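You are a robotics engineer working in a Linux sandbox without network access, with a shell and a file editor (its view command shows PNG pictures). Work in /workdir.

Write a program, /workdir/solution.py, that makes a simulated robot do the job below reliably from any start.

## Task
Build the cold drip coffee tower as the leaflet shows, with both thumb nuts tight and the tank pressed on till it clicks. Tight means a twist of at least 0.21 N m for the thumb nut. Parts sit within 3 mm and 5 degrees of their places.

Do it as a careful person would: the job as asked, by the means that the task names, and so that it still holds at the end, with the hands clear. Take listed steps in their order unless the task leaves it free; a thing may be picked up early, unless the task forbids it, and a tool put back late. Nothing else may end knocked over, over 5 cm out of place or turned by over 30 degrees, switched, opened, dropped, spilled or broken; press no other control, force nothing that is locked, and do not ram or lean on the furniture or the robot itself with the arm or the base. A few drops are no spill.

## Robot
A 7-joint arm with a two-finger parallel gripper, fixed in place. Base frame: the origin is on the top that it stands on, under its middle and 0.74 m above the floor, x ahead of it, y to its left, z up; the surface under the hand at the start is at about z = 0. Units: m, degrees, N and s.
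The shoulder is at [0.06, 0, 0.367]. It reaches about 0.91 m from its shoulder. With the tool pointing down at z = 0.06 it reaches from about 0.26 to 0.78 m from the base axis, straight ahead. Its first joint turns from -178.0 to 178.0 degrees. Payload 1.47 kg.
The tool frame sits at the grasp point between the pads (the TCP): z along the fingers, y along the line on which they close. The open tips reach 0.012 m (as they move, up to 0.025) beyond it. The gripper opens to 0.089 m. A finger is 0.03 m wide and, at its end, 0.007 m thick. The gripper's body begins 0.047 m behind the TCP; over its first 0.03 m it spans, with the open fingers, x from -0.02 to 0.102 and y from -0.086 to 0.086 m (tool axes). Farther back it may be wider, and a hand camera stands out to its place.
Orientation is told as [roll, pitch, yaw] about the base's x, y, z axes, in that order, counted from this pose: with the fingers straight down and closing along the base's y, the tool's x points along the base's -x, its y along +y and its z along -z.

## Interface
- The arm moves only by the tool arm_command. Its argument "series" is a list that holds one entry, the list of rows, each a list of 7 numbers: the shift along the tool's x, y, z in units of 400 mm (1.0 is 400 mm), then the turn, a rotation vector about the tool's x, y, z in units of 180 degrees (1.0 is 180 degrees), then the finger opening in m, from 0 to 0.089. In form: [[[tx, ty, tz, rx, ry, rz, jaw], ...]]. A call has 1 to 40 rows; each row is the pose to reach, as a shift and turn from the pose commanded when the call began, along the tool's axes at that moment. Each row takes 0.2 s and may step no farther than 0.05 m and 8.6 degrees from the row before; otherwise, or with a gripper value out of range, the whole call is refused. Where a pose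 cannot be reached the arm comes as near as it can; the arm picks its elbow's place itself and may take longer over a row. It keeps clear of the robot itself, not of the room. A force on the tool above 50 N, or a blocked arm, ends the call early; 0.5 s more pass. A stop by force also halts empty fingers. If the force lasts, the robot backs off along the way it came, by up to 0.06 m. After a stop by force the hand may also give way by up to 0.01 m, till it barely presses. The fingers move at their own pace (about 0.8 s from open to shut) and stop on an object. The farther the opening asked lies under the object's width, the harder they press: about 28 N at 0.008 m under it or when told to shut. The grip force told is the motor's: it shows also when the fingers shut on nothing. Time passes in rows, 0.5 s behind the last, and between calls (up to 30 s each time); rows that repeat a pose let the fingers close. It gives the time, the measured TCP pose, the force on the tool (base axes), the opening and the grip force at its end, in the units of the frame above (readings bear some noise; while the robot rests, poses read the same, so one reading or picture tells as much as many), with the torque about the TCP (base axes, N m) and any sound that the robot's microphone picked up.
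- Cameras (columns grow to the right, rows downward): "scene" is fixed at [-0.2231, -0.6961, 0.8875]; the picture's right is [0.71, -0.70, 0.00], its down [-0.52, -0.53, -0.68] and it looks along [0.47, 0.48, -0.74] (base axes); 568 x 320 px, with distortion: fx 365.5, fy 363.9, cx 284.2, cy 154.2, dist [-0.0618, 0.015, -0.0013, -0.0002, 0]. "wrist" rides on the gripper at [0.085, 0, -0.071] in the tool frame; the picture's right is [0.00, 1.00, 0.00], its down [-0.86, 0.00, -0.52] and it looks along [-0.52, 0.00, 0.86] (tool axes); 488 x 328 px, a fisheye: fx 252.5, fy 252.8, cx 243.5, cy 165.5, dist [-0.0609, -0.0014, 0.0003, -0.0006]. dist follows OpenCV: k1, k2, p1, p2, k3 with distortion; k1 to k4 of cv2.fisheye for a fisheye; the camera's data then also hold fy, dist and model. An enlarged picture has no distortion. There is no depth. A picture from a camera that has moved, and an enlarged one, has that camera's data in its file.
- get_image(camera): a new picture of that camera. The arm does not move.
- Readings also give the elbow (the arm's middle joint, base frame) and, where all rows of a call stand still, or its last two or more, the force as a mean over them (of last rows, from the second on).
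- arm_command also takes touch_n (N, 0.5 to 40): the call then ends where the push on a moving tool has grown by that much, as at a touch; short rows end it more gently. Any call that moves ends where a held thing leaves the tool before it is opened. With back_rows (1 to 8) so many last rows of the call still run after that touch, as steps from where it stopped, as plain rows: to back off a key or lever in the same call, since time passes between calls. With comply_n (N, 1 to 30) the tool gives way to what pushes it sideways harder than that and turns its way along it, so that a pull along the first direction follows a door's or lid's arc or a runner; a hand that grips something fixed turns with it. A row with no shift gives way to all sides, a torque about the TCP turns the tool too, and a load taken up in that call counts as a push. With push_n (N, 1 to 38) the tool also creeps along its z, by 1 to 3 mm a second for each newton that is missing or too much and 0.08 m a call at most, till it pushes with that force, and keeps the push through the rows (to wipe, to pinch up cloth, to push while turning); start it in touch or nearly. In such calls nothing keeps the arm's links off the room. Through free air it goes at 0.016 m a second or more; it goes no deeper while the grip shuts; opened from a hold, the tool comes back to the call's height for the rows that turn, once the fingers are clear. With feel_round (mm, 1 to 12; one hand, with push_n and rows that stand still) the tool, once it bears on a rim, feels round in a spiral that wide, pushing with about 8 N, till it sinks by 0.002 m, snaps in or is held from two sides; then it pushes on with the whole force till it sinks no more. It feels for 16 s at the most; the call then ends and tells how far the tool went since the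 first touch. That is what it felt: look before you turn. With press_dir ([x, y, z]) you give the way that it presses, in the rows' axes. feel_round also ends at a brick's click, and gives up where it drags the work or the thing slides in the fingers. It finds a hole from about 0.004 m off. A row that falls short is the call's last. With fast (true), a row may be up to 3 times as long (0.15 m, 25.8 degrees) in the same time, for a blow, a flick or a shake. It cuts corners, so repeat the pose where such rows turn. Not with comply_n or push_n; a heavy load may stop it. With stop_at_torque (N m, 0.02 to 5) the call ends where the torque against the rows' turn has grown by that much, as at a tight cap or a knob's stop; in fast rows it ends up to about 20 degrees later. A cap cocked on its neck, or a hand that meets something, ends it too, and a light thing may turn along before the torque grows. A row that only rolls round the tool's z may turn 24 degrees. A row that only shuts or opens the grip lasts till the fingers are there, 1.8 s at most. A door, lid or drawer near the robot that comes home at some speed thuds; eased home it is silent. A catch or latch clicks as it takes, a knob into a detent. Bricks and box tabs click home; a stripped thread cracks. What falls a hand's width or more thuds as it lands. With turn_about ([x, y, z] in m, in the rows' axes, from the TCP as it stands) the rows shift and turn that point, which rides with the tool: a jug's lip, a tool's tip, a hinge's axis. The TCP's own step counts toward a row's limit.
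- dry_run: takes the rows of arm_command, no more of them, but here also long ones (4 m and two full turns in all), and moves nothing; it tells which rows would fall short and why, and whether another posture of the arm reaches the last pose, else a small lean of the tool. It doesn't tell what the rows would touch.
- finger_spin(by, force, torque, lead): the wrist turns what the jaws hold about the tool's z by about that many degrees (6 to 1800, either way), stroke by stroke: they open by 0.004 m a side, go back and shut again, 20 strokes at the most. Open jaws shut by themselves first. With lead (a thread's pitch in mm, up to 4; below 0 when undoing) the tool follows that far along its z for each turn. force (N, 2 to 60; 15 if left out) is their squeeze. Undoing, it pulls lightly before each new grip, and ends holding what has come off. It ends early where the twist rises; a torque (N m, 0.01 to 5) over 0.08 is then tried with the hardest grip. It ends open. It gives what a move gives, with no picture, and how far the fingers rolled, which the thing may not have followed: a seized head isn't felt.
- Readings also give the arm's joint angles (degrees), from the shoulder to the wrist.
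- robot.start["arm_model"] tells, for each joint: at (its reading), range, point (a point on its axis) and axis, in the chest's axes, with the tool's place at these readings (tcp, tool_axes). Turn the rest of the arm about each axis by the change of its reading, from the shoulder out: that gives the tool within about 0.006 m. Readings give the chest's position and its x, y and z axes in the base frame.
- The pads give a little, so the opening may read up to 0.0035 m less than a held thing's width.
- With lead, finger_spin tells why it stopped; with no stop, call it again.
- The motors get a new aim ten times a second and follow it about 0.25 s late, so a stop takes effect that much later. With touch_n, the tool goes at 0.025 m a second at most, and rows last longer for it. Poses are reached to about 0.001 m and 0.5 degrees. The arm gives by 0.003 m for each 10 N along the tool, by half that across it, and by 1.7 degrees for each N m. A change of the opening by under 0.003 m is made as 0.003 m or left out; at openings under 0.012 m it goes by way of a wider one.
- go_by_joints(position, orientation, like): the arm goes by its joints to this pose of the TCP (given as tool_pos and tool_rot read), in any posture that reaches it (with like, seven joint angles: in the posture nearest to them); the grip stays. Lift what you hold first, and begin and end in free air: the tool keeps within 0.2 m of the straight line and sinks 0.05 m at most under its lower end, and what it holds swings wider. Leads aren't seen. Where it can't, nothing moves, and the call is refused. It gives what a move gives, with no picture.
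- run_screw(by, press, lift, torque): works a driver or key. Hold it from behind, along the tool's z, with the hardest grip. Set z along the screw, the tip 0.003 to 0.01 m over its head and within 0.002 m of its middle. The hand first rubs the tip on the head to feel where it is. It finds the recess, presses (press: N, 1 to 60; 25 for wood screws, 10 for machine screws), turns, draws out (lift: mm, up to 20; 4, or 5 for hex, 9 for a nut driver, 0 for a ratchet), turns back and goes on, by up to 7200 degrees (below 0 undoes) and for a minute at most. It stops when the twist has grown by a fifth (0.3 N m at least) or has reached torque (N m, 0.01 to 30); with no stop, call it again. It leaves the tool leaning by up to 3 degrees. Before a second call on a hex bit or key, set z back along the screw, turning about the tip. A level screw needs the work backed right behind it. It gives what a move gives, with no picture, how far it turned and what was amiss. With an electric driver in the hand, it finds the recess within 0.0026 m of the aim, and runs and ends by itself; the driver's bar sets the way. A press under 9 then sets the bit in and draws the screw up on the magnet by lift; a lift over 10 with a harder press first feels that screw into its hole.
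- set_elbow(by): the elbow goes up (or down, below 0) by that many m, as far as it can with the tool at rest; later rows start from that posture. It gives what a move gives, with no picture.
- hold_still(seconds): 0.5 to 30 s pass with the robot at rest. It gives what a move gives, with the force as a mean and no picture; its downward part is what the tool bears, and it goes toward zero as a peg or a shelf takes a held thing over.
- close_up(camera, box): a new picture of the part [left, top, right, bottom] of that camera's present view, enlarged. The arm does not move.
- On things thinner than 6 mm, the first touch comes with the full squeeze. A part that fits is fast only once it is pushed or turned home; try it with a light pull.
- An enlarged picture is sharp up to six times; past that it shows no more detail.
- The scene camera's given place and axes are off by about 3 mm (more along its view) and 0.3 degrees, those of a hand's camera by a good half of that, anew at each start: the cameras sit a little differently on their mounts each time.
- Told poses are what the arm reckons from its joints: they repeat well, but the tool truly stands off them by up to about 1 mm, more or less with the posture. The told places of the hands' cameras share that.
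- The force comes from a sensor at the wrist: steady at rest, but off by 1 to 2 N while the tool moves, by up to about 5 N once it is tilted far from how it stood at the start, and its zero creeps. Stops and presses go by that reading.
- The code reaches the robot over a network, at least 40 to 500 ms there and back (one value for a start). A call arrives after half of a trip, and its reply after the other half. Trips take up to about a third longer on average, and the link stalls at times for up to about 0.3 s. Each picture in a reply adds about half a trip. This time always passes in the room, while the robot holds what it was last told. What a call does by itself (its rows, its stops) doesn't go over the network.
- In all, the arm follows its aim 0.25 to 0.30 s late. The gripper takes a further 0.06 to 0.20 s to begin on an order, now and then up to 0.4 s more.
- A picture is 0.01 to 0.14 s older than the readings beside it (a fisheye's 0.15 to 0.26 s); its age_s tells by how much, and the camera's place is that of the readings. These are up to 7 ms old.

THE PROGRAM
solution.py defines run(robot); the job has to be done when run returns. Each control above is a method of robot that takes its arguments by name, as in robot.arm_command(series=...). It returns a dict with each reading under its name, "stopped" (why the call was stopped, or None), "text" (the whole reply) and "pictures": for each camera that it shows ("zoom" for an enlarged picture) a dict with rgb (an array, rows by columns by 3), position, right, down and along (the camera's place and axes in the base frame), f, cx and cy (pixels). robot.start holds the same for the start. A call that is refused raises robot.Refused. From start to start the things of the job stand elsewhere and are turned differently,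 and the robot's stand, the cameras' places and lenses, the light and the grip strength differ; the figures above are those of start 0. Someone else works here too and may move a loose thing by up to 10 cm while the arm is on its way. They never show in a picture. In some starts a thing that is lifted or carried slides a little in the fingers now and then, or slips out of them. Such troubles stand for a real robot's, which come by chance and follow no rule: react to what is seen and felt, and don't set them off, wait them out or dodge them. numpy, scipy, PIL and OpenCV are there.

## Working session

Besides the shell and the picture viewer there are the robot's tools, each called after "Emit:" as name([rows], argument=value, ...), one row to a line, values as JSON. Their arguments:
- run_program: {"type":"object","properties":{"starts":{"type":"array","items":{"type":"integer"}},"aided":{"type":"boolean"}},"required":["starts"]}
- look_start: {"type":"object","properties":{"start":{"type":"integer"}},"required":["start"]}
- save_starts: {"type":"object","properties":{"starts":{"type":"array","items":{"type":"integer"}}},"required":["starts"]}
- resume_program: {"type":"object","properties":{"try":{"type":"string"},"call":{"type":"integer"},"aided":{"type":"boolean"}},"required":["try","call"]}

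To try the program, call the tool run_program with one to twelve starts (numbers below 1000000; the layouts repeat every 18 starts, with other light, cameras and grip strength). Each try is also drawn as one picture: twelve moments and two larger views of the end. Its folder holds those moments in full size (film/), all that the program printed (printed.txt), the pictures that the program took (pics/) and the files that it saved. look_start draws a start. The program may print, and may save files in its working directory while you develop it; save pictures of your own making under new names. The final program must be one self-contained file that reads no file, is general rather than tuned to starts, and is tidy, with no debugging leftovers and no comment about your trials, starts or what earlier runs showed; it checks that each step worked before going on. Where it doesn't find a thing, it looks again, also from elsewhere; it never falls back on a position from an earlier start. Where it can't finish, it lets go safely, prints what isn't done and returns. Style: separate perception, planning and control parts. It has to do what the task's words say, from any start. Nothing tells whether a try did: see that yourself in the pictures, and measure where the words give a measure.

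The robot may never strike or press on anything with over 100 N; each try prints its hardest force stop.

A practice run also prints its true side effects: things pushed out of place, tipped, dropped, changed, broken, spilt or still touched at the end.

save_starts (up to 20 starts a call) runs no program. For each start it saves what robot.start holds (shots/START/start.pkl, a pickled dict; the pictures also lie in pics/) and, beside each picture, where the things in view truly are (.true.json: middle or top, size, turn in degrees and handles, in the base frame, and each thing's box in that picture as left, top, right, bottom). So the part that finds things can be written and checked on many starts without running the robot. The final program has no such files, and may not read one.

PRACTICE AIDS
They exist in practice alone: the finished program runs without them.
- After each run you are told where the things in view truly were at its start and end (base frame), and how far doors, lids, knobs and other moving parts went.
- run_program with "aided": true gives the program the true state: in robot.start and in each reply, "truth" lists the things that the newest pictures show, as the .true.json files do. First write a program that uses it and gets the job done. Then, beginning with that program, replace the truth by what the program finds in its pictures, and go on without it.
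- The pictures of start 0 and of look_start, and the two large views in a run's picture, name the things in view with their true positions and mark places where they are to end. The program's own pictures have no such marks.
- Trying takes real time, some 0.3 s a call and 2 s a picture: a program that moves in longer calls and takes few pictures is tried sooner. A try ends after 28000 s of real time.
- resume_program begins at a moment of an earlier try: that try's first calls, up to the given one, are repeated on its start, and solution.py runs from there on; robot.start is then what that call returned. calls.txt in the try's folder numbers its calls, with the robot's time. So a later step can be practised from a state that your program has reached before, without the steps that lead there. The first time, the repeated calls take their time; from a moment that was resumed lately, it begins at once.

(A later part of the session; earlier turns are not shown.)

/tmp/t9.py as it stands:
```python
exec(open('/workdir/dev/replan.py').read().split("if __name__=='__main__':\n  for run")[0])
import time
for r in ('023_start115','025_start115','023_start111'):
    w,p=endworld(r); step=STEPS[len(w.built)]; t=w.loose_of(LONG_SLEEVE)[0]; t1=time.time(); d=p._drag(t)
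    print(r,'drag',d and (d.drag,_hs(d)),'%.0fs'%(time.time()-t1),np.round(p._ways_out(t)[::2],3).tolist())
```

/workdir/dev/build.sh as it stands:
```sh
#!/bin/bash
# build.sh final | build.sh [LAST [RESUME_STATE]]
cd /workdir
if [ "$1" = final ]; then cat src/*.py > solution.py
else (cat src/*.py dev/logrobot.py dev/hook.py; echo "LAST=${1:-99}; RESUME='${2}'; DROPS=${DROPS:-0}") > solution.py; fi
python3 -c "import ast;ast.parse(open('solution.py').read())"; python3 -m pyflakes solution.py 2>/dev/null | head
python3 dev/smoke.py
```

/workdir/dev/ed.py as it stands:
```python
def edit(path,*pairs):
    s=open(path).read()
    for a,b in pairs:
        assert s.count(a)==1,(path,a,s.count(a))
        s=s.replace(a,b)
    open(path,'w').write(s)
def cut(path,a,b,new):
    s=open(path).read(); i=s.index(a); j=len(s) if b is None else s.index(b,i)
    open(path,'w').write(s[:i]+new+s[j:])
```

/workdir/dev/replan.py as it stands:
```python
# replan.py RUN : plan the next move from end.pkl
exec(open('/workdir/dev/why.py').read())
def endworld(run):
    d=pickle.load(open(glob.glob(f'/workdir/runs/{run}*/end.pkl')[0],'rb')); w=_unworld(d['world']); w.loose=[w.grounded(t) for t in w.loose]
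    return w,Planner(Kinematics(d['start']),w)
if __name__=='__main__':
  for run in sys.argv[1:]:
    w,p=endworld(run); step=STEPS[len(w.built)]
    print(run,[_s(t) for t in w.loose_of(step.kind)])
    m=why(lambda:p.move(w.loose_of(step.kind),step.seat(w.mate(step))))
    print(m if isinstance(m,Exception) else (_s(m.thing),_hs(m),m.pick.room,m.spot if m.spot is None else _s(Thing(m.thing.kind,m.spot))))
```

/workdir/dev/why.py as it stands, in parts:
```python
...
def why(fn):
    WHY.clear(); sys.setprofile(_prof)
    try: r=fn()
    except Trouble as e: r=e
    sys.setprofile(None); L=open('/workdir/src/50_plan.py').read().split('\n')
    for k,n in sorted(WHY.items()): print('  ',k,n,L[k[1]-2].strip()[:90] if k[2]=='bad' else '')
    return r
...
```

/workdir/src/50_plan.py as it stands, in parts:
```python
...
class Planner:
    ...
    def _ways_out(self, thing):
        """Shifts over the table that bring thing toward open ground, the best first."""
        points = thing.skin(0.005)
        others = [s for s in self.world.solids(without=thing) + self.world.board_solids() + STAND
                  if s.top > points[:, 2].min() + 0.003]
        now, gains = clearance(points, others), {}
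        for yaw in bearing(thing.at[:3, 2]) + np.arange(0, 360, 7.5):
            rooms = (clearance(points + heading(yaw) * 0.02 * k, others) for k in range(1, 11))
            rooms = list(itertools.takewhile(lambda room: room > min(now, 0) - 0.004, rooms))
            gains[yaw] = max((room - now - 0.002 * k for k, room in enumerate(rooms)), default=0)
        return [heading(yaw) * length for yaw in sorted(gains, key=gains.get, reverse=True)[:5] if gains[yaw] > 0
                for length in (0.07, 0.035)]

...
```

```bash
cd /workdir; export OMP_NUM_THREADS=1 OPENBLAS_NUM_THREADS=1; python3 - <<'E'
import sys; sys.path.insert(0,'dev')
from ed import edit
edit('src/50_plan.py',("room - now - 0.002 * k","room - now - 0.0007 * k"))
E
timeout 500 python3 /tmp/t9.py; dev/build.sh; head -c 300 solution.py; grep -n "^LAST\|^RESUME\|^DROPS" solution.py
```

```text
023_start115 drag (array([0.0522, 0.0466, 0.    ]), 'F0/40') 4s [[0.052, 0.047, 0.0]]
025_start115 drag (array([0.0624, 0.0318, 0.    ]), 'F0/0') 0s [[0.062, 0.032, 0.0], [0.058, 0.04, 0.0], [0.052, 0.047, 0.0], [0.038, 0.059, 0.0], [-0.062, -0.032, 0.0]]
023_start111 drag (array([-0.0618, -0.0328,  0.    ]), 'F0/0') 0s [[-0.062, -0.033, 0.0], [-0.066, -0.024, 0.0], [-0.057, -0.041, 0.0], [-0.068, -0.016, 0.0], [-0.051, -0.048, 0.0]]
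smoke ok: first call arm_command
"""Builds the cold drip coffee tower with a 7-joint arm and a wrist camera.

The file has five parts: geometry, the parts' models, perception, planning and control.
The job itself, in the leaflet's order, stands at the end. Units are m, N and degrees.
"""
from contextlib import suppress
from copy im2497:LAST=99; RESUME=''; DROPS=0
```

Emit:
run_program(starts=[132,133,134,135,136,137,138,139,140,141,142,143], aided=true)

```text
start 132: the program ran to its end; ended at 1812 s after 1081 calls; force stops 0; side effects: none; picture: runs/026_start132/film.png
truly, at the start (base frame, m): drip tower base middle [0.258, -0.278, 0.122], turned -89.0 degrees; long sleeve middle [0.426, 0.107, 0.063], turned -89.0 degrees; short sleeve middle [0.375, 0.057, 0.048], turned -152.0 degrees; rod collar middle [0.3, 0.132, 0.004], turned 32.0 degrees; long sleeve middle [0.428, 0.037, 0.063], turned -89.0 degrees; short sleeve middle [0.518, -0.004, 0.038], turned 14.0 degrees; rod collar middle [0.392, -0.239, 0.004], turned 71.0 degrees; wide hole shelf middle [0.194, -0.009, 0.025], turned -96.0 degrees; small hole shelf middle [0.282, -0.019, 0.025], turned -96.0 degrees; small carafe middle [0.316, -0.488, 0.037], turned -36.0 degrees; grounds cup middle [0.194, -0.46, 0.033], turned 148.0 degrees; stem filter middle [0.396, -0.632, 0.038], turned 37.0 degrees; drip valve middle [0.116, -0.379, 0.02], turned -175.0 degrees; tank lid middle [0.206, -0.648, 0.015], turned 119.0 degrees; thumb nut middle [0.37, -0.176, 0.008], turned -169.0 degrees; thumb nut middle [0.361, 0.177, 0.008], turned 112.0 degrees
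truly, at the end (base frame, m): drip tower base middle [0.258, -0.278, 0.122], turned -88.0 degrees; long sleeve middle [0.256, -0.208, 0.074], turned -136.0 degrees; short sleeve middle [0.259, -0.348, 0.174], turned 161.0 degrees; rod collar middle [0.256, -0.209, 0.226], turned -9.0 degrees; long sleeve middle [0.26, -0.349, 0.074], turned -148.0 degrees; short sleeve middle [0.256, -0.209, 0.174], turned -64.0 degrees; wide hole shelf middle [0.258, -0.279, 0.132], turned 92.0 degrees; small hole shelf middle [0.258, -0.279, 0.217], turned 91.0 degrees; small carafe middle [0.257, -0.279, 0.059], turned -49.0 degrees; grounds cup middle [0.257, -0.28, 0.142], turned 175.0 degrees; drip valve middle [0.258, -0.279, 0.222], turned -159.0 degrees; tank lid middle [0.259, -0.28, 0.321], turned 136.0 degrees; thumb nut middle [0.26, -0.348, 0.237], turned 175.0 degrees; thumb nut middle [0.256, -0.208, 0.237], turned 22.0 degrees; water tank middle [0.258, -0.279, 0.273], turned -118.0 degrees; leaflet middle [0.584, -0.308, 0.133], turned -90.0 degrees
Trying again: the grounds cup is not where it was.
Trying again: the short sleeve has slid in the fingers.
The tower is built.

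start 133: the program ran to its end; ended at 1675 s after 1025 calls; force stops 0; side effects: none; picture: runs/026_start133/film.png
truly, at the start (base frame, m): drip tower base middle [0.413, -0.117, 0.122], turned 24.0 degrees; long sleeve middle [0.742, 0.13, 0.063], turned -135.0 degrees; short sleeve middle [0.684, -0.056, 0.038], turned 151.0 degrees; rod collar middle [0.55, 0.181, 0.004], turned -121.0 degrees; long sleeve middle [0.693, 0.08, 0.063], turned -135.0 degrees; short sleeve middle [0.542, 0.045, 0.048], turned 65.0 degrees; rod collar middle [0.844, 0.072, 0.004], turned 172.0 degrees; wide hole shelf middle [0.325, 0.184, 0.025], turned -119.0 degrees; small hole shelf middle [0.402, 0.142, 0.025], turned -119.0 degrees; small carafe middle [0.067, -0.192, 0.037], turned 155.0 degrees; grounds cup middle [0.224, 0.003, 0.033], turned 143.0 degrees; stem filter middle [0.169, 0.107, 0.038], turned -57.0 degrees; drip valve middle [0.001, -0.281, 0.02], turned -179.0 degrees; tank lid middle [0.187, -0.263, 0.015], turned -165.0 degrees; thumb nut middle [0.721, -0.016, 0.008], turned 154.0 degrees; thumb nut middle [0.672, 0.138, 0.018], turned -14.0 degrees
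truly, at the end (base frame, m): drip tower base middle [0.413, -0.117, 0.122], turned 24.0 degrees; long sleeve middle [0.476, -0.089, 0.074], turned 107.0 degrees; short sleeve middle [0.349, -0.146, 0.174], turned 107.0 degrees; rod collar middle [0.349, -0.146, 0.226], turned 174.0 degrees; long sleeve middle [0.349, -0.146, 0.074], turned -102.0 degrees; short sleeve middle [0.476, -0.088, 0.174], turned 75.0 degrees; rod collar middle [0.476, -0.088, 0.226], turned 120.0 degrees; wide hole shelf middle [0.413, -0.117, 0.132], turned -155.0 degrees; small hole shelf middle [0.413, -0.117, 0.217], turned -156.0 degrees; small carafe middle [0.413, -0.117, 0.059], turned -150.0 degrees; grounds cup middle [0.412, -0.118, 0.142], turned 167.0 degrees; drip valve middle [0.413, -0.118, 0.222], turned -88.0 degrees; tank lid middle [0.414, -0.118, 0.321], turned -126.0 degrees; thumb nut middle [0.349, -0.146, 0.237], turned 87.0 degrees; thumb nut middle [0.476, -0.088, 0.237], turned -80.0 degrees; water tank middle [0.413, -0.118, 0.273], turned -156.0 degrees
Trying again: the collar is not where it was.
The tower is built.

start 134: the program ran to its end; ended at 1487 s after 801 calls; force stops 0; side effects: none; picture: runs/026_start134/film.png
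truly, at the start (base frame, m): drip tower base middle [0.28, 0.039, 0.122], turned -83.0 degrees; long sleeve middle [0.428, 0.394, 0.063], turned -100.0 degrees; short sleeve middle [0.407, 0.491, 0.038], turned -123.0 degrees; rod collar middle [0.588, 0.395, 0.004], turned -136.0 degrees; long sleeve middle [0.416, 0.325, 0.063], turned -100.0 degrees; short sleeve middle [0.53, 0.356, 0.038], turned -161.0 degrees; rod collar middle [0.47, 0.507, 0.004], turned -4.0 degrees; wide hole shelf middle [0.12, 0.285, 0.025], turned -75.0 degrees; small hole shelf middle [0.205, 0.307, 0.025], turned -75.0 degrees; small carafe middle [0.083, -0.251, 0.037], turned 149.0 degrees; grounds cup middle [0.416, -0.076, 0.033], turned 107.0 degrees; stem filter middle [0.219, -0.138, 0.038], turned 71.0 degrees; drip valve middle [0.355, -0.186, 0.02], turned 93.0 degrees; tank lid middle [0.239, -0.436, 0.015], turned 5.0 degrees; thumb nut middle [0.23, 0.477, 0.008], turned 165.0 degrees; thumb nut middle [0.401, 0.091, 0.008], turned -132.0 degrees
truly, at the end (base frame, m): drip tower base middle [0.28, 0.039, 0.122], turned -83.0 degrees; long sleeve middle [0.289, -0.03, 0.075], turned -92.0 degrees; short sleeve middle [0.407, 0.491, 0.038], turned -123.0 degrees; long sleeve middle [0.272, 0.109, 0.075], turned -94.0 degrees; short sleeve middle [0.53, 0.356, 0.038], turned -161.0 degrees; rod collar middle [0.47, 0.507, 0.004], turned -4.0 degrees; wide hole shelf middle [0.12, 0.285, 0.025], turned -75.0 degrees; small hole shelf middle [0.205, 0.307, 0.025], turned -75.0 degrees; small carafe middle [0.28, 0.038, 0.059], turned -157.0 degrees; grounds cup middle [0.416, -0.076, 0.033], turned 107.0 degrees; stem filter middle [0.219, -0.138, 0.038], turned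 71.0 degrees; drip valve middle [0.355, -0.186, 0.02], turned 93.0 degrees; tank lid middle [0.239, -0.436, 0.015], turned 5.0 degrees; thumb nut middle [0.23, 0.477, 0.008], turned 165.0 degrees; thumb nut middle [0.401, 0.091, 0.008], turned -132.0 degrees; water tank middle [0.294, -0.34, 0.028], turned 158.0 degrees
Trying again: the carafe is not where it was.
Trying again: the wide-hole shelf is not where it was.
Trying again: the wide-hole shelf is not where it was.
Trying again: the wide-hole shelf is not where it was.
Trying again: the wide-hole shelf is not where it was.
Trying again: the wide-hole shelf is not where it was.
Trying again: the wide-hole shelf is not where it was.
Trying again: the wide-hole shelf is not where it was.
Trying again: the wide-hole shelf is not where it was.
Trying again: the wide-hole shelf is not where it was.
Trying again: the wide-hole shelf is not where it was.
Trying again: the wide-hole shelf is not where it was.
Trying again: the wide-hole shelf is not where it was.
Trying again: the wide-hole shelf is not where it was.
Trying again: the wide-hole shelf is not where it was.
Trying again: the wide-hole shelf is not where it was.
Trying again: the wide-hole shelf is not where it was.
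Trying again: the wide-hole shelf is not where it was.
Trying again: the wide-hole shelf is not where it was.
Trying again: the wide-hole shelf is not where it was.
Trying again: the wide-hole shelf is not where it was.
Trying again: the wide-hole shelf is not where it was.
Trying again: the wide-hole shelf is not where it was.
Trying again: the wide-hole shelf is not where it was.
Trying again: the wide-hole shelf is not where it was.
Stopped: the wide-hole shelf could not be built in. Not built in: wide-hole shelf, grounds cup, stem filter, short sleeve, short sleeve, small-hole shelf, collar, collar, thumb nut, thumb nut, drip valve, tank, lid.

start 135: the program ran to its end; ended at 2346 s after 1389 calls; force stops 0; side effects: none; picture: runs/026_start135/film.png
truly, at the start (base frame, m): drip tower base middle [0.257, -0.187, 0.122], turned 132.0 degrees; long sleeve middle [0.633, 0.01, 0.063], turned -132.0 degrees; short sleeve middle [0.403, -0.136, 0.038], turned -8.0 degrees; rod collar middle [0.634, 0.086, 0.004], turned 118.0 degrees; long sleeve middle [0.586, -0.042, 0.063], turned -132.0 degrees; short sleeve middle [0.782, 0.019, 0.038], turned 171.0 degrees; rod collar middle [0.628, -0.143, 0.004], turned -96.0 degrees; wide hole shelf middle [0.32, 0.164, 0.025], turned -168.0 degrees; small hole shelf middle [0.338, 0.078, 0.025], turned -168.0 degrees; small carafe middle [0.095, -0.262, 0.037], turned -79.0 degrees; grounds cup middle [0.021, -0.521, 0.033], turned -77.0 degrees; stem filter middle [0.108, -0.458, 0.038], turned 67.0 degrees; drip valve middle [0.354, -0.086, 0.02], turned -175.0 degrees; tank lid middle [-0.121, -0.24, 0.015], turned 55.0 degrees; thumb nut middle [0.592, 0.206, 0.008], turned 163.0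 degrees; thumb nut middle [0.42, -0.198, 0.008], turned -167.0 degrees
truly, at the end (base frame, m): drip tower base middle [0.255, -0.187, 0.122], turned 131.0 degrees; long sleeve middle [0.209, -0.134, 0.074], turned 142.0 degrees; short sleeve middle [0.302, -0.24, 0.174], turned -55.0 degrees; rod collar middle [0.302, -0.24, 0.226], turned 69.0 degrees; long sleeve middle [0.302, -0.24, 0.074], turned -136.0 degrees; short sleeve middle [0.209, -0.134, 0.174], turned 49.0 degrees; wide hole shelf middle [0.256, -0.187, 0.132], turned -49.0 degrees; small hole shelf middle [0.256, -0.187, 0.217], turned 132.0 degrees; small carafe middle [0.256, -0.186, 0.059], turned -22.0 degrees; grounds cup middle [0.256, -0.187, 0.142], turned -5.0 degrees; drip valve middle [0.0, -0.341, 0.02], turned 103.0 degrees; tank lid middle [-0.121, -0.24, 0.015], turned 55.0 degrees; thumb nut middle [0.209, -0.135, 0.237], turned 154.0 degrees; thumb nut middle [0.302, -0.239, 0.237], turned 160.0 degrees; water tank middle [0.17, -0.364, 0.028], turned 171.0 degrees
Trying again: the thumb nut is not where it was.
Trying again: the small-hole shelf is not where it was.
Trying again: the small-hole shelf is not where it was.
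Trying again: the small-hole shelf is not where it was.
Trying again: the small-hole shelf is not where it was.
Trying again: the small-hole shelf is not where it was.
Trying again: the small-hole shelf is not where it was.
Trying again: the small-hole shelf is not where it was.
Trying again: the hand cannot bring the drip valve to its place.
Trying again: the hand cannot bring the drip valve to its place.
Trying again: the hand cannot bring the drip valve to its place.
Trying again: the hand cannot bring the drip valve to its place.
Trying again: the hand cannot bring the drip valve to its place.
Trying again: the hand cannot bring the drip valve to its place.
Trying again: the hand cannot bring the drip valve to its place.
Trying again: the hand cannot bring the drip valve to its place.
Trying again: the hand cannot bring the drip valve to its place.
Trying again: the hand cannot bring the drip valve to its place.
Trying again: the hand cannot bring the drip valve to its place.
Trying again: the hand cannot bring the drip valve to its place.
Trying again: the hand cannot bring the drip valve to its place.
Trying again: the hand cannot bring the drip valve to its place.
Trying again: the hand cannot bring the drip valve to its place.
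Trying again: the hand cannot bring the drip valve to its place.
Trying again: the hand cannot bring the drip valve to its place.
Stopped: the drip valve could not be built in. Not built in: drip valve, tank, lid.

start 136: the program ran to its end; ended at 1984 s after 1122 calls; force stops 0; side effects: none; picture: runs/026_start136/film.png
truly, at the start (base frame, m): drip tower base middle [0.242, 0.223, 0.122], turned -78.0 degrees; long sleeve middle [0.433, 0.617, 0.063], turned -90.0 degrees; short sleeve middle [0.354, 0.547, 0.048], turned -139.0 degrees; rod collar middle [0.323, 0.439, 0.004], turned -25.0 degrees; long sleeve middle [0.433, 0.547, 0.063], turned -90.0 degrees; short sleeve middle [0.496, 0.469, 0.038], turned -57.0 degrees; rod collar middle [0.37, 0.326, 0.004], turned 79.0 degrees; wide hole shelf middle [0.147, 0.501, 0.025], turned -112.0 degrees; small hole shelf middle [0.229, 0.468, 0.025], turned -112.0 degrees; small carafe middle [0.379, 0.017, 0.037], turned -156.0 degrees; grounds cup middle [0.34, -0.176, 0.033], turned -131.0 degrees; stem filter middle [0.258, 0.016, 0.038], turned -82.0 degrees; drip valve middle [0.394, 0.093, 0.02], turned 113.0 degrees; thumb nut middle [0.486, 0.694, 0.008], turned -85.0 degrees; thumb nut middle [0.535, 0.519, 0.008], turned -90.0 degrees; water tank middle [0.339, -0.068, 0.028], turned -6.0 degrees
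truly, at the end (base frame, m): drip tower base middle [0.242, 0.223, 0.122], turned -78.0 degrees; long sleeve middle [0.228, 0.292, 0.074], turned 7.0 degrees; short sleeve middle [0.228, 0.291, 0.174], turned -144.0 degrees; long sleeve middle [0.256, 0.154, 0.074], turned -40.0 degrees; short sleeve middle [0.256, 0.154, 0.174], turned -101.0 degrees; rod collar middle [0.256, 0.154, 0.226], turned 90.0 degrees; wide hole shelf middle [0.242, 0.223, 0.132], turned -78.0 degrees; small hole shelf middle [0.242, 0.223, 0.217], turned -79.0 degrees; small carafe middle [0.242, 0.223, 0.059], turned -110.0 degrees; grounds cup middle [0.243, 0.223, 0.142], turned -29.0 degrees; drip valve middle [0.242, 0.223, 0.222], turned 153.0 degrees; tank lid middle [0.243, 0.224, 0.321], turned 89.0 degrees; thumb nut middle [0.227, 0.291, 0.237], turned -74.0 degrees; thumb nut middle [0.256, 0.154, 0.237], turned -96.0 degrees; water tank middle [0.242, 0.223, 0.273], turned -138.0 degrees
Trying again: the short sleeve has slid in the fingers.
Trying again: the arm was stopped: the held thing left the tool; the commanded pose is now the measured one.
Trying again: the tank is not where it was.
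The tower is built.

start 137: the program ran to its end; ended at 1309 s after 738 calls; force stops 0; side effects: drip nut1 is still touched; picture: runs/026_start137/film.png
truly, at the start (base frame, m): drip tower base middle [0.14, -0.231, 0.122], turned 138.0 degrees; long sleeve middle [0.601, -0.011, 0.063], turned -135.0 degrees; short sleeve middle [0.324, -0.112, 0.038], turned -26.0 degrees; rod collar middle [0.64, -0.17, 0.004], turned -167.0 degrees; long sleeve middle [0.552, -0.061, 0.063], turned -135.0 degrees; short sleeve middle [0.542, 0.12, 0.038], turned 90.0 degrees; rod collar middle [0.483, 0.131, 0.004], turned 48.0 degrees; wide hole shelf middle [0.327, 0.118, 0.025], turned -163.0 degrees; small hole shelf middle [0.352, 0.034, 0.025], turned -163.0 degrees; small carafe middle [0.15, -0.607, 0.037], turned 70.0 degrees; grounds cup middle [-0.124, -0.525, 0.033], turned 38.0 degrees; stem filter middle [-0.017, -0.361, 0.038], turned -56.0 degrees; drip valve middle [0.098, -0.405, 0.02], turned 138.0 degrees; tank lid middle [0.0, -0.537, 0.015], turned 121.0 degrees; thumb nut middle [0.559, -0.149, 0.008], turned -73.0 degrees; thumb nut middle [0.491, -0.134, 0.018], turned 87.0 degrees
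truly, at the end (base frame, m): drip tower base middle [0.14, -0.231, 0.122], turned 138.0 degrees; long sleeve middle [0.088, -0.185, 0.074], turned -163.0 degrees; short sleeve middle [0.192, -0.278, 0.174], turned -36.0 degrees; rod collar middle [0.192, -0.279, 0.226], turned 163.0 degrees; long sleeve middle [0.193, -0.279, 0.074], turned -111.0 degrees; short sleeve middle [0.089, -0.185, 0.174], turned 45.0 degrees; rod collar middle [0.088, -0.185, 0.226], turned -80.0 degrees; wide hole shelf middle [0.14, -0.231, 0.132], turned -42.0 degrees; small hole shelf middle [0.141, -0.231, 0.217], turned 138.0 degrees; small carafe middle [0.14, -0.232, 0.059], turned 163.0 degrees; grounds cup middle [0.14, -0.231, 0.142], turned 92.0 degrees; drip valve middle [0.098, -0.405, 0.02], turned 138.0 degrees; tank lid middle [0.0, -0.537, 0.015], turned 121.0 degrees; thumb nut middle [-0.081, -0.422, 0.008], turned -135.0 degrees; thumb nut middle [0.17, -0.261, 0.281], turned -39.0 degrees; water tank middle [-0.234, -0.334, 0.028], turned 155.0 degrees
Trying again: the small-hole shelf has slid in the fingers.
Trying again: the base is not where it was.
Trying again: the base is not where it was.
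Trying again: the base is not where it was.
Trying again: there is no free way for the arm.
Trying again: there is no free way for the arm.
Trying again: there is no free way for the arm.
Trying again: there is no free way for the arm.
Trying again: there is no free way for the arm.
Trying again: there is no free way for the arm.
Trying again: there is no free way for the arm.
Trying again: there is no free way for the arm.
Trying again: there is no free way for the arm.
Trying again: there is no free way for the arm.
Trying again: there is no free way for the arm.
Trying again: there is no free way for the arm.
Trying again: there is no free way for the arm.
Trying again: there is no free way for the arm.
Trying again: there is no free way for the arm.
Trying again: there is no free way for the arm.
Trying again: there is no free way for the arm.
Trying again: there is no free way for the arm.
Trying again: there is no free way for the arm.
Trying again: there is no free way for the arm.
Trying again: there is no free way for the arm.
Stopped: the thumb nut could not be built in. Not built in: thumb nut, thumb nut, drip valve, tank, lid.

start 138: the program ran to its end; ended at 1813 s after 1031 calls; force stops 0; side effects: none; picture: runs/026_start138/film.png
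truly, at the start (base frame, m): drip tower base middle [0.315, -0.185, 0.122], turned -92.0 degrees; long sleeve middle [0.42, 0.205, 0.063], turned -87.0 degrees; short sleeve middle [0.405, -0.08, 0.038], turned -121.0 degrees; rod collar middle [0.218, 0.258, 0.004], turned 24.0 degrees; long sleeve middle [0.424, 0.135, 0.063], turned -87.0 degrees; short sleeve middle [0.446, -0.254, 0.038], turned -28.0 degrees; wide hole shelf middle [0.171, 0.061, 0.025], turned -75.0 degrees; small hole shelf middle [0.256, 0.083, 0.025], turned -75.0 degrees; small carafe middle [0.395, -0.522, 0.037], turned -83.0 degrees; grounds cup middle [0.009, -0.279, 0.033], turned 122.0 degrees; stem filter middle [0.199, -0.333, 0.038], turned -171.0 degrees; drip valve middle [0.19, -0.605, 0.02], turned -171.0 degrees; tank lid middle [0.394, -0.632, 0.015], turned 108.0 degrees; thumb nut middle [0.396, 0.274, 0.008], turned -160.0 degrees; thumb nut middle [0.493, 0.194, 0.008], turned -127.0 degrees; water tank middle [0.271, -0.427, 0.028], turned -108.0 degrees
truly, at the end (base frame, m): drip tower base middle [0.314, -0.185, 0.122], turned -91.0 degrees; long sleeve middle [0.316, -0.116, 0.074], turned -113.0 degrees; short sleeve middle [0.316, -0.115, 0.174], turned -160.0 degrees; rod collar middle [0.313, -0.256, 0.226], turned -97.0 degrees; long sleeve middle [0.313, -0.256, 0.074], turned -132.0 degrees; short sleeve middle [0.313, -0.255, 0.174], turned -59.0 degrees; rod collar middle [0.316, -0.115, 0.226], turned 95.0 degrees; wide hole shelf middle [0.314, -0.186, 0.132], turned -91.0 degrees; small hole shelf middle [0.315, -0.186, 0.217], turned 89.0 degrees; small carafe middle [0.314, -0.186, 0.059], turned -84.0 degrees; grounds cup middle [0.315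, -0.186, 0.142], turned 168.0 degrees; drip valve middle [0.315, -0.186, 0.222], turned -127.0 degrees; tank lid middle [0.316, -0.187, 0.321], turned -118.0 degrees; thumb nut middle [0.313, -0.255, 0.237], turned 62.0 degrees; thumb nut middle [0.316, -0.115, 0.237], turned 145.0 degrees; water tank middle [0.315, -0.186, 0.273], turned -136.0 degrees
Trying again: the short sleeve is not on its seat.
The tower is built.

start 139: the program ran to its end; ended at 1878 s after 1090 calls; force stops 0; side effects: none; picture: runs/026_start139/film.png
truly, at the start (base frame, m): drip tower base middle [0.26, -0.065, 0.122], turned -101.0 degrees; long sleeve middle [0.433, 0.317, 0.063], turned -90.0 degrees; short sleeve middle [0.129, 0.3, 0.038], turned -69.0 degrees; rod collar middle [0.189, 0.304, 0.004], turned -157.0 degrees; long sleeve middle [0.433, 0.247, 0.063], turned -90.0 degrees; short sleeve middle [0.414, 0.382, 0.038], turned 12.0 degrees; rod collar middle [0.551, 0.175, 0.004], turned 65.0 degrees; wide hole shelf middle [0.164, 0.168, 0.025], turned -86.0 degrees; small hole shelf middle [0.252, 0.175, 0.025], turned -86.0 degrees; small carafe middle [0.381, -0.12, 0.037], turned 85.0 degrees; grounds cup middle [0.216, -0.331, 0.033], turned 170.0 degrees; stem filter middle [0.447, -0.367, 0.038], turned -66.0 degrees; drip valve middle [0.062, -0.357, 0.02], turned 34.0 degrees; tank lid middle [0.394, -0.275, 0.015], turned -46.0 degrees; thumb nut middle [0.375, -0.038, 0.008], turned 148.0 degrees; thumb nut middle [0.442, 0.007, 0.008], turned -119.0 degrees
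truly, at the end (base frame, m): drip tower base middle [0.249, -0.066, 0.122], turned -107.0 degrees; long sleeve middle [0.27, 0.001, 0.074], turned -167.0 degrees; short sleeve middle [0.27, 0.001, 0.174], turned -175.0 degrees; rod collar middle [0.27, 0.001, 0.226], turned 93.0 degrees; long sleeve middle [0.23, -0.133, 0.074], turned -129.0 degrees; short sleeve middle [0.229, -0.133, 0.174], turned -48.0 degrees; rod collar middle [0.229, -0.133, 0.226], turned -42.0 degrees; wide hole shelf middle [0.25, -0.067, 0.132], turned 73.0 degrees; small hole shelf middle [0.25, -0.066, 0.217], turned 73.0 degrees; small carafe middle [0.25, -0.067, 0.059], turned 24.0 degrees; grounds cup middle [0.249, -0.067, 0.142], turned -163.0 degrees; drip valve middle [0.25, -0.066, 0.222], turned 80.0 degrees; tank lid middle [0.252, -0.066, 0.321], turned -14.0 degrees; thumb nut middle [0.27, 0.001, 0.237], turned -26.0 degrees; thumb nut middle [0.229, -0.133, 0.237], turned 116.0 degrees; water tank middle [0.25, -0.066, 0.273], turned 77.0 degrees
Trying again: the wide-hole shelf is not held so that it can be put in its place.
Trying again: the wide-hole shelf is not where it was.
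Trying again: the arm was stopped: stopped in row 1: the arm was blocked (hand on something outside); the commanded pose is now the measured one.
Trying again: the thumb nut stands aside from where it was expected.
The tower is built.

start 140: the program ran to its end; ended at 2440 s after 1074 calls; force stops 0; side effects: none; picture: runs/026_start140/film.png
truly, at the start (base frame, m): drip tower base middle [0.215, -0.161, 0.122], turned -130.0 degrees; long sleeve middle [0.604, 0.014, 0.063], turned -141.0 degrees; short sleeve middle [0.686, -0.098, 0.038], turned -159.0 degrees; rod collar middle [0.626, 0.177, 0.004], turned 111.0 degrees; long sleeve middle [0.549, -0.03, 0.063], turned -141.0 degrees; short sleeve middle [0.598, -0.16, 0.038], turned -47.0 degrees; rod collar middle [0.438, 0.199, 0.004], turned -110.0 degrees; wide hole shelf middle [0.304, 0.115, 0.025], turned -164.0 degrees; small hole shelf middle [0.327, 0.03, 0.025], turned -164.0 degrees; small carafe middle [0.111, -0.457, 0.037], turned -139.0 degrees; grounds cup middle [-0.151, -0.27, 0.033], turned 120.0 degrees; stem filter middle [-0.061, -0.362, 0.038], turned -34.0 degrees; drip valve middle [0.207, -0.318, 0.02], turned -100.0 degrees; tank lid middle [-0.07, -0.551, 0.015], turned 50.0 degrees; thumb nut middle [0.346, -0.232, 0.008], turned -140.0 degrees; thumb nut middle [0.368, -0.165, 0.008], turned -144.0 degrees
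truly, at the end (base frame, m): drip tower base middle [0.213, -0.161, 0.122], turned -131.0 degrees; long sleeve middle [0.258, -0.108, 0.074], turned -122.0 degrees; short sleeve middle [0.258, -0.108, 0.174], turned 148.0 degrees; rod collar middle [0.258, -0.108, 0.226], turned -124.0 degrees; long sleeve middle [0.167, -0.214, 0.074], turned -92.0 degrees; short sleeve middle [0.167, -0.214, 0.174], turned -62.0 degrees; rod collar middle [0.168, -0.214, 0.226], turned 134.0 degrees; wide hole shelf middle [0.213, -0.161, 0.132], turned 49.0 degrees; small hole shelf middle [0.213, -0.161, 0.217], turned 49.0 degrees; small carafe middle [0.212, -0.16, 0.059], turned -45.0 degrees; grounds cup middle [0.212, -0.161, 0.142], turned -115.0 degrees; drip valve middle [0.212, -0.161, 0.222], turned -107.0 degrees; tank lid middle [0.213, -0.161, 0.321], turned 109.0 degrees; thumb nut middle [0.167, -0.214, 0.237], turned -148.0 degrees; thumb nut middle [0.259, -0.108, 0.237], turned -113.0 degrees; water tank middle [0.212, -0.161, 0.273], turned -25.0 degrees
Trying again: the carafe is not where it was.
Trying again: the arm was stopped: stopped in row 2: the held thing left the tool; the commanded pose is now the measured one.
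The tower is built.

start 141: the program ran to its end; ended at 1873 s after 1029 calls; force stops 0; side effects: none; picture: runs/026_start141/film.png
truly, at the start (base frame, m): drip tower base middle [0.278, -0.089, 0.122], turned -99.0 degrees; long sleeve middle [0.433, 0.317, 0.063], turned -90.0 degrees; short sleeve middle [0.444, 0.066, 0.038], turned 96.0 degrees; rod collar middle [0.233, 0.377, 0.004], turned -32.0 degrees; long sleeve middle [0.433, 0.247, 0.063], turned -90.0 degrees; short sleeve middle [0.214, 0.328, 0.038], turned -22.0 degrees; rod collar middle [0.424, -0.104, 0.004], turned -129.0 degrees; wide hole shelf middle [0.18, 0.141, 0.025], turned -84.0 degrees; small hole shelf middle [0.268, 0.151, 0.025], turned -84.0 degrees; small carafe middle [0.428, -0.426, 0.037], turned -74.0 degrees; grounds cup middle [0.133, -0.486, 0.033], turned -93.0 degrees; stem filter middle [0.139, -0.271, 0.038], turned 56.0 degrees; drip valve middle [0.309, -0.384, 0.02], turned -104.0 degrees; tank lid middle [0.224, -0.425, 0.015], turned -140.0 degrees; thumb nut middle [0.356, 0.064, 0.008], turned -165.0 degrees; thumb nut middle [0.365, 0.253, 0.018], turned 170.0 degrees
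truly, at the end (base frame, m): drip tower base middle [0.277, -0.091, 0.122], turned -100.0 degrees; long sleeve middle [0.289, -0.022, 0.074], turned -114.0 degrees; short sleeve middle [0.265, -0.16, 0.174], turned 57.0 degrees; rod collar middle [0.265, -0.16, 0.226], turned -102.0 degrees; long sleeve middle [0.265, -0.16, 0.074], turned -121.0 degrees; short sleeve middle [0.289, -0.022, 0.174], turned -58.0 degrees; rod collar middle [0.29, -0.022, 0.226], turned -66.0 degrees; wide hole shelf middle [0.277, -0.091, 0.132], turned 80.0 degrees; small hole shelf middle [0.277, -0.09, 0.217], turned 80.0 degrees; small carafe middle [0.276, -0.091, 0.059], turned -98.0 degrees; grounds cup middle [0.276, -0.091, 0.142], turned -72.0 degrees; drip valve middle [0.277, -0.091, 0.222], turned -85.0 degrees; tank lid middle [0.278, -0.092, 0.321], turned -90.0 degrees; thumb nut middle [0.266, -0.16, 0.237], turned 80.0 degrees; thumb nut middle [0.289, -0.022, 0.237], turned 115.0 degrees; water tank middle [0.277, -0.091, 0.273], turned -40.0 degrees
The tower is built.

start 142: the program ran to its end; ended at 1871 s after 1132 calls; force stops 0; side effects: none; picture: runs/026_start142/film.png
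truly, at the start (base frame, m): drip tower base middle [0.343, 0.17, 0.122], turned 5.0 degrees; long sleeve middle [0.427, 0.589, 0.063], turned -92.0 degrees; short sleeve middle [0.286, 0.386, 0.01], turned 84.0 degrees; rod collar middle [0.492, 0.647, 0.004], turned 143.0 degrees; long sleeve middle [0.425, 0.519, 0.063], turned -92.0 degrees; short sleeve middle [0.467, 0.463, 0.038], turned -120.0 degrees; rod collar middle [0.199, 0.498, 0.004], turned 155.0 degrees; wide hole shelf middle [0.077, 0.364, 0.025], turned -113.0 degrees; small hole shelf middle [0.158, 0.33, 0.025], turned -113.0 degrees; small carafe middle [0.187, 0.103, 0.037], turned 22.0 degrees; grounds cup middle [0.389, 0.046, 0.033], turned -160.0 degrees; drip valve middle [0.416, 0.315, 0.02], turned 102.0 degrees; tank lid middle [0.419, -0.195, 0.015], turned 61.0 degrees; thumb nut middle [0.332, 0.596, 0.013], turned -71.0 degrees; thumb nut middle [0.518, 0.482, 0.008], turned 96.0 degrees; water tank middle [0.271, -0.045, 0.028], turned -66.0 degrees
truly, at the end (base frame, m): drip tower base middle [0.343, 0.17, 0.122], turned 5.0 degrees; long sleeve middle [0.413, 0.177, 0.074], turned 3.0 degrees; short sleeve middle [0.412, 0.177, 0.174], turned 59.0 degrees; long sleeve middle [0.273, 0.165, 0.074], turned 18.0 degrees; short sleeve middle [0.273, 0.164, 0.174], turned -136.0 degrees; wide hole shelf middle [0.343, 0.171, 0.132], turned 5.0 degrees; small hole shelf middle [0.343, 0.171, 0.217], turned -175.0 degrees; small carafe middle [0.343, 0.171, 0.059], turned 60.0 degrees; grounds cup middle [0.342, 0.171, 0.142], turned -135.0 degrees; drip valve middle [0.342, 0.171, 0.222], turned 93.0 degrees; tank lid middle [0.343, 0.172, 0.321], turned 126.0 degrees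; thumb nut middle [0.412, 0.176, 0.237], turned -28.0 degrees; thumb nut middle [0.273, 0.164, 0.237], turned 93.0 degrees; water tank middle [0.342, 0.171, 0.273], turned -70.0 degrees; leaflet middle [0.574, 0.178, 0.133], turned -88.0 degrees
Trying again: the arm was stopped: stopped in row 1: the held thing left the tool; the commanded pose is now the measured one.
The tower is built.

start 143: the program ran to its end; ended at 1854 s after 999 calls; force stops 0; side effects: none; picture: runs/026_start143/film.png
truly, at the start (base frame, m): drip tower base middle [0.175, -0.183, 0.122], turned -104.0 degrees; long sleeve middle [0.566, -0.047, 0.063], turned -135.0 degrees; short sleeve middle [0.347, -0.072, 0.038], turned -161.0 degrees; rod collar middle [0.425, 0.157, 0.004], turned -32.0 degrees; long sleeve middle [0.516, -0.096, 0.063], turned -135.0 degrees; short sleeve middle [0.481, -0.214, 0.038], turned -12.0 degrees; rod collar middle [0.65, -0.147, 0.004], turned -156.0 degrees; wide hole shelf middle [0.28, 0.089, 0.025], turned -142.0 degrees; small hole shelf middle [0.334, 0.02, 0.025], turned -142.0 degrees; small carafe middle [0.246, -0.351, 0.037], turned -57.0 degrees; grounds cup middle [-0.083, -0.382, 0.033], turned -170.0 degrees; stem filter middle [0.03, -0.605, 0.038], turned -123.0 degrees; drip valve middle [0.057, -0.357, 0.02], turned -157.0 degrees; tank lid middle [0.033, -0.496, 0.015], turned 39.0 degrees; thumb nut middle [0.377, -0.156, 0.018], turned 116.0 degrees; thumb nut middle [0.306, -0.297, 0.008], turned 177.0 degrees
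truly, at the end (base frame, m): drip tower base middle [0.177, -0.182, 0.122], turned -102.0 degrees; long sleeve middle [0.192, -0.114, 0.074], turned 167.0 degrees; short sleeve middle [0.192, -0.114, 0.174], turned -160.0 degrees; rod collar middle [0.191, -0.113, 0.226], turned -126.0 degrees; long sleeve middle [0.162, -0.251, 0.074], turned -125.0 degrees; short sleeve middle [0.162, -0.25, 0.174], turned -66.0 degrees; rod collar middle [0.162, -0.251, 0.226], turned 132.0 degrees; wide hole shelf middle [0.177, -0.182, 0.132], turned 78.0 degrees; small hole shelf middle [0.177, -0.182, 0.217], turned 78.0 degrees; small carafe middle [0.177, -0.181, 0.059], turned -129.0 degrees; grounds cup middle [0.177, -0.182, 0.142], turned -167.0 degrees; stem filter middle [0.176, -0.182, 0.151], turned -120.0 degrees; drip valve middle [0.177, -0.182, 0.222], turned -126.0 degrees; tank lid middle [0.176, -0.183, 0.321], turned 72.0 degrees; thumb nut middle [0.192, -0.113, 0.237], turned 71.0 degrees; thumb nut middle [0.162, -0.25, 0.237], turned 152.0 degrees
The tower is built.
```

```bash
cd /workdir
cat dev/st.sh dev/lg.sh; grep -n "=== STEP" runs/026_start134/log.txt; awk '/=== STEP 3/{f=1} f' runs/026_start134/log.txt | grep '^#\|===' | head -40 | cut -c1-220
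```

```text
#!/bin/bash
# st.sh RUN from to [width]: '#' lines between markers
awk -v a="$2" -v b="$3" 'index($0,a){p=1} p{print} p&&index($0,b)&&!index($0,a){exit}' /workdir/runs/$1/log.txt | grep "^#" | grep -v " tighten w\|in hand" | python3 -c "
import sys,re
for l in sys.stdin:
    l=l.rstrip()[2:]
    m=re.search(r' TRUE (.*)',l)
    if m:
        T=eval(m.group(1)); k=re.search(r'deg ([a-z -]+) \[',l); w=k.group(1).replace('-',' ').split() if k else ['']
        T=[t for t in T if all(x in t[0] for x in w)]; l=l[:m.start()]+(' T%s/%s'%(T[0][1],T[0][2]) if T else '')
        if k: l=l.replace(k.group(1)+' [','[')
    print(l.replace(', ',',')[:${4:-170}])"
#!/bin/bash
# lg.sh run from to : compact view of log lines between two markers
awk -v a="$2" -v b="$3" 'index($0,a){p=1} p{print} p&&index($0,b)&&!index($0,a){exit}' /workdir/runs/$1*/log.txt | grep -v "close_up\|get_image\|hold_still" | sed -E "s/arm_command //; s/'series': //; s/\[[0-9]+\] //; s/(\[[^]]*\] [0-9.]+ -?[0-9.]+) \[[^]]*\]/\1/; s/the force on the tool changed by as much as was asked; the commanded pose now lies on the row's line.*/TOUCH/; s/'position'.*'like': [^}]*//; s/ TRUE.*', \[/ T[/; s/\.0([],])/\1/g; s/, /,/g" | cut -c1-${4:-260}
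112:# === STEP 0 long sleeve call 90
169:# === STEP 1 long sleeve call 129
227:# === STEP 2 carafe call 169
322:# === STEP 3 wide-hole shelf call 238
# === STEP 3 wide-hole shelf call 238
# move 1.0s wide-hole shelf [120.3, 283.2, 25.0] t0.0 y104.8 hold F16/8 room 35.7 spot wide-hole shelf [40.0, -340.0, 6.2] t0.0 y-3.4
# d063 _sight w1.36 ev0.90 len0.78 d [0.1, 1.3, -1.0] 0.1deg wide-hole shelf [120.4, 284.5, 24.0] t0.0 y104.8  TRUE [('wide hole shelf', [0.12, 0.285, 0.025], 0)]
# d064 _sight w1.16 ev0.78 len0.74 d [0.1, 1.4, -1.1] 0.0deg wide-hole shelf [120.4, 284.5, 23.9] t0.0 y104.8  TRUE [('wide hole shelf', [0.12, 0.285, 0.025], 0)]
# d065 _sight REJECT ev0.53 len0.69 d [0.0, 0.0, 0.0] 0.0deg wide-hole shelf [120.3, 283.2, 25.0] t0.0 y104.8  TRUE [('wide hole shelf', [0.12, 0.285, 0.025], 0)]
# RECOVER Astray the wide-hole shelf is not where it was
# guess 1.0s 2 False wide-hole shelf [205.3, 306.9, 24.9] t0.0 y104.8; small-hole shelf [119.9, 283.3, 25.0] t0.0 y104.6 d066
# d067 identify 4.8s [205.0, 307.0, 25.0] small-hole shelf [205.3, 305.9, 24.9] t0.0 y104.9 ev0.00
# d068 identify 2.3s [120.0, 283.0, 25.0] wide-hole shelf [119.8, 283.2, 24.4] t0.0 y104.8 ev0.00
# move 0.9s wide-hole shelf [119.8, 283.2, 25.0] t0.0 y104.8 hold F16/8 room 35.8 spot wide-hole shelf [40.0, -340.0, 6.2] t0.0 y-3.4
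# d069 _sight w1.37 ev0.91 len0.77 d [0.3, 1.4, -1.3] 0.1deg wide-hole shelf [120.1, 284.6, 23.7] t0.0 y104.9  TRUE [('wide hole shelf', [0.12, 0.285, 0.025], 0)]
# d070 _sight w1.15 ev0.78 len0.73 d [0.3, 1.4, -1.2] 0.1deg wide-hole shelf [120.1, 284.6, 23.8] t0.0 y104.8  TRUE [('wide hole shelf', [0.12, 0.285, 0.025], 0)]
# d071 _sight REJECT ev0.43 len0.69 d [0.0, 0.0, 0.0] 0.0deg wide-hole shelf [119.8, 283.2, 25.0] t0.0 y104.8  TRUE [('wide hole shelf', [0.12, 0.285, 0.025], 0)]
# RECOVER Astray the wide-hole shelf is not where it was
# guess 1.0s 2 False wide-hole shelf [205.2, 306.7, 25.0] t0.0 y104.9; small-hole shelf [119.9, 283.4, 24.9] t0.0 y104.6 d072
# d073 identify 4.6s [205.0, 307.0, 25.0] small-hole shelf [205.5, 306.1, 24.7] t0.0 y104.9 ev0.00
# d074 identify 2.1s [120.0, 283.0, 25.0] wide-hole shelf [120.3, 283.4, 24.4] t0.0 y104.8 ev0.00
# move 0.8s wide-hole shelf [120.3, 283.4, 25.0] t0.0 y104.8 hold F16/8 room 35.9 spot wide-hole shelf [40.0, -340.0, 6.2] t0.0 y-3.4
# d075 _sight w1.36 ev0.91 len0.77 d [-0.1, 1.0, -1.0] 0.1deg wide-hole shelf [120.1, 284.4, 24.0] t0.0 y104.9  TRUE [('wide hole shelf', [0.12, 0.285, 0.025], 0)]
# d076 _sight w1.14 ev0.76 len0.73 d [-0.1, 1.1, -0.9] 0.0deg wide-hole shelf [120.2, 284.4, 24.1] t0.0 y104.8  TRUE [('wide hole shelf', [0.12, 0.285, 0.025], 0)]
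# d077 _sight REJECT ev0.56 len0.68 d [0.0, 0.0, 0.0] 0.0deg wide-hole shelf [120.3, 283.4, 25.0] t0.0 y104.8  TRUE [('wide hole shelf', [0.12, 0.285, 0.025], 0)]
# RECOVER Astray the wide-hole shelf is not where it was
# guess 0.9s 2 False wide-hole shelf [205.4, 306.4, 25.0] t0.0 y105.4; small-hole shelf [120.1, 283.7, 25.0] t0.0 y104.7 d078
# d079 identify 4.2s [205.0, 306.0, 25.0] small-hole shelf [205.6, 306.2, 24.9] t0.0 y104.9 ev0.00
# d080 identify 2.3s [120.0, 284.0, 25.0] wide-hole shelf [120.1, 283.5, 24.5] t0.0 y104.8 ev0.00
# move 1.0s wide-hole shelf [120.1, 283.5, 25.0] t0.0 y104.8 hold F16/8 room 36.0 spot wide-hole shelf [40.0, -340.0, 6.2] t0.0 y-3.4
# d081 _sight w1.36 ev0.90 len0.78 d [-0.0, 0.9, -1.1] 0.1deg wide-hole shelf [120.1, 284.4, 23.9] t0.0 y104.9  TRUE [('wide hole shelf', [0.12, 0.285, 0.025], 0)]
# d082 _sight w1.12 ev0.74 len0.72 d [0.1, 0.9, -0.8] 0.1deg wide-hole shelf [120.2, 284.4, 24.2] t0.0 y104.8  TRUE [('wide hole shelf', [0.12, 0.285, 0.025], 0)]
# d083 _sight REJECT ev0.46 len0.68 d [0.0, 0.0, 0.0] 0.0deg wide-hole shelf [120.1, 283.5, 25.0] t0.0 y104.8  TRUE [('wide hole shelf', [0.12, 0.285, 0.025], 0)]
# RECOVER Astray the wide-hole shelf is not where it was
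# guess 1.0s 2 False wide-hole shelf [205.5, 306.5, 24.9] t0.0 y105.0; small-hole shelf [120.4, 283.1, 25.0] t0.0 y104.8 d084
# d085 identify 4.8s [205.0, 306.0, 25.0] small-hole shelf [205.6, 306.0, 24.7] t0.0 y104.9 ev0.00
# d086 identify 1.9s [120.0, 283.0, 25.0] wide-hole shelf [120.5, 283.2, 24.4] t0.0 y104.7 ev0.00
# move 0.9s wide-hole shelf [120.5, 283.2, 25.0] t0.0 y104.7 hold F16/8 room 35.7 spot wide-hole shelf [40.0, -340.0, 6.2] t0.0 y-3.4
# d087 _sight w1.35 ev0.90 len0.78 d [-0.2, 1.0, -1.2] 0.1deg wide-hole shelf [120.3, 284.2, 23.8] t0.0 y104.9  TRUE [('wide hole shelf', [0.12, 0.285, 0.025], 0)]
# d088 _sight w1.12 ev0.75 len0.73 d [-0.1, 1.0, -0.9] 0.1deg wide-hole shelf [120.4, 284.2, 24.1] t0.0 y104.8  TRUE [('wide hole shelf', [0.12, 0.285, 0.025], 0)]
# d089 _sight REJECT ev0.55 len0.68 d [0.0, 0.0, 0.0] 0.0deg wide-hole shelf [120.5, 283.2, 25.0] t0.0 y104.7  TRUE [('wide hole shelf', [0.12, 0.285, 0.025], 0)]
# RECOVER Astray the wide-hole shelf is not where it was
# guess 1.1s 2 False wide-hole shelf [205.3, 307.1, 24.9] t0.0 y105.1; small-hole shelf [120.0, 283.3, 24.9] t0.0 y104.6 d090
# d091 identify 4.3s [205.0, 307.0, 25.0] small-hole shelf [205.5, 305.9, 24.7] t0.0 y104.9 ev0.00
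```

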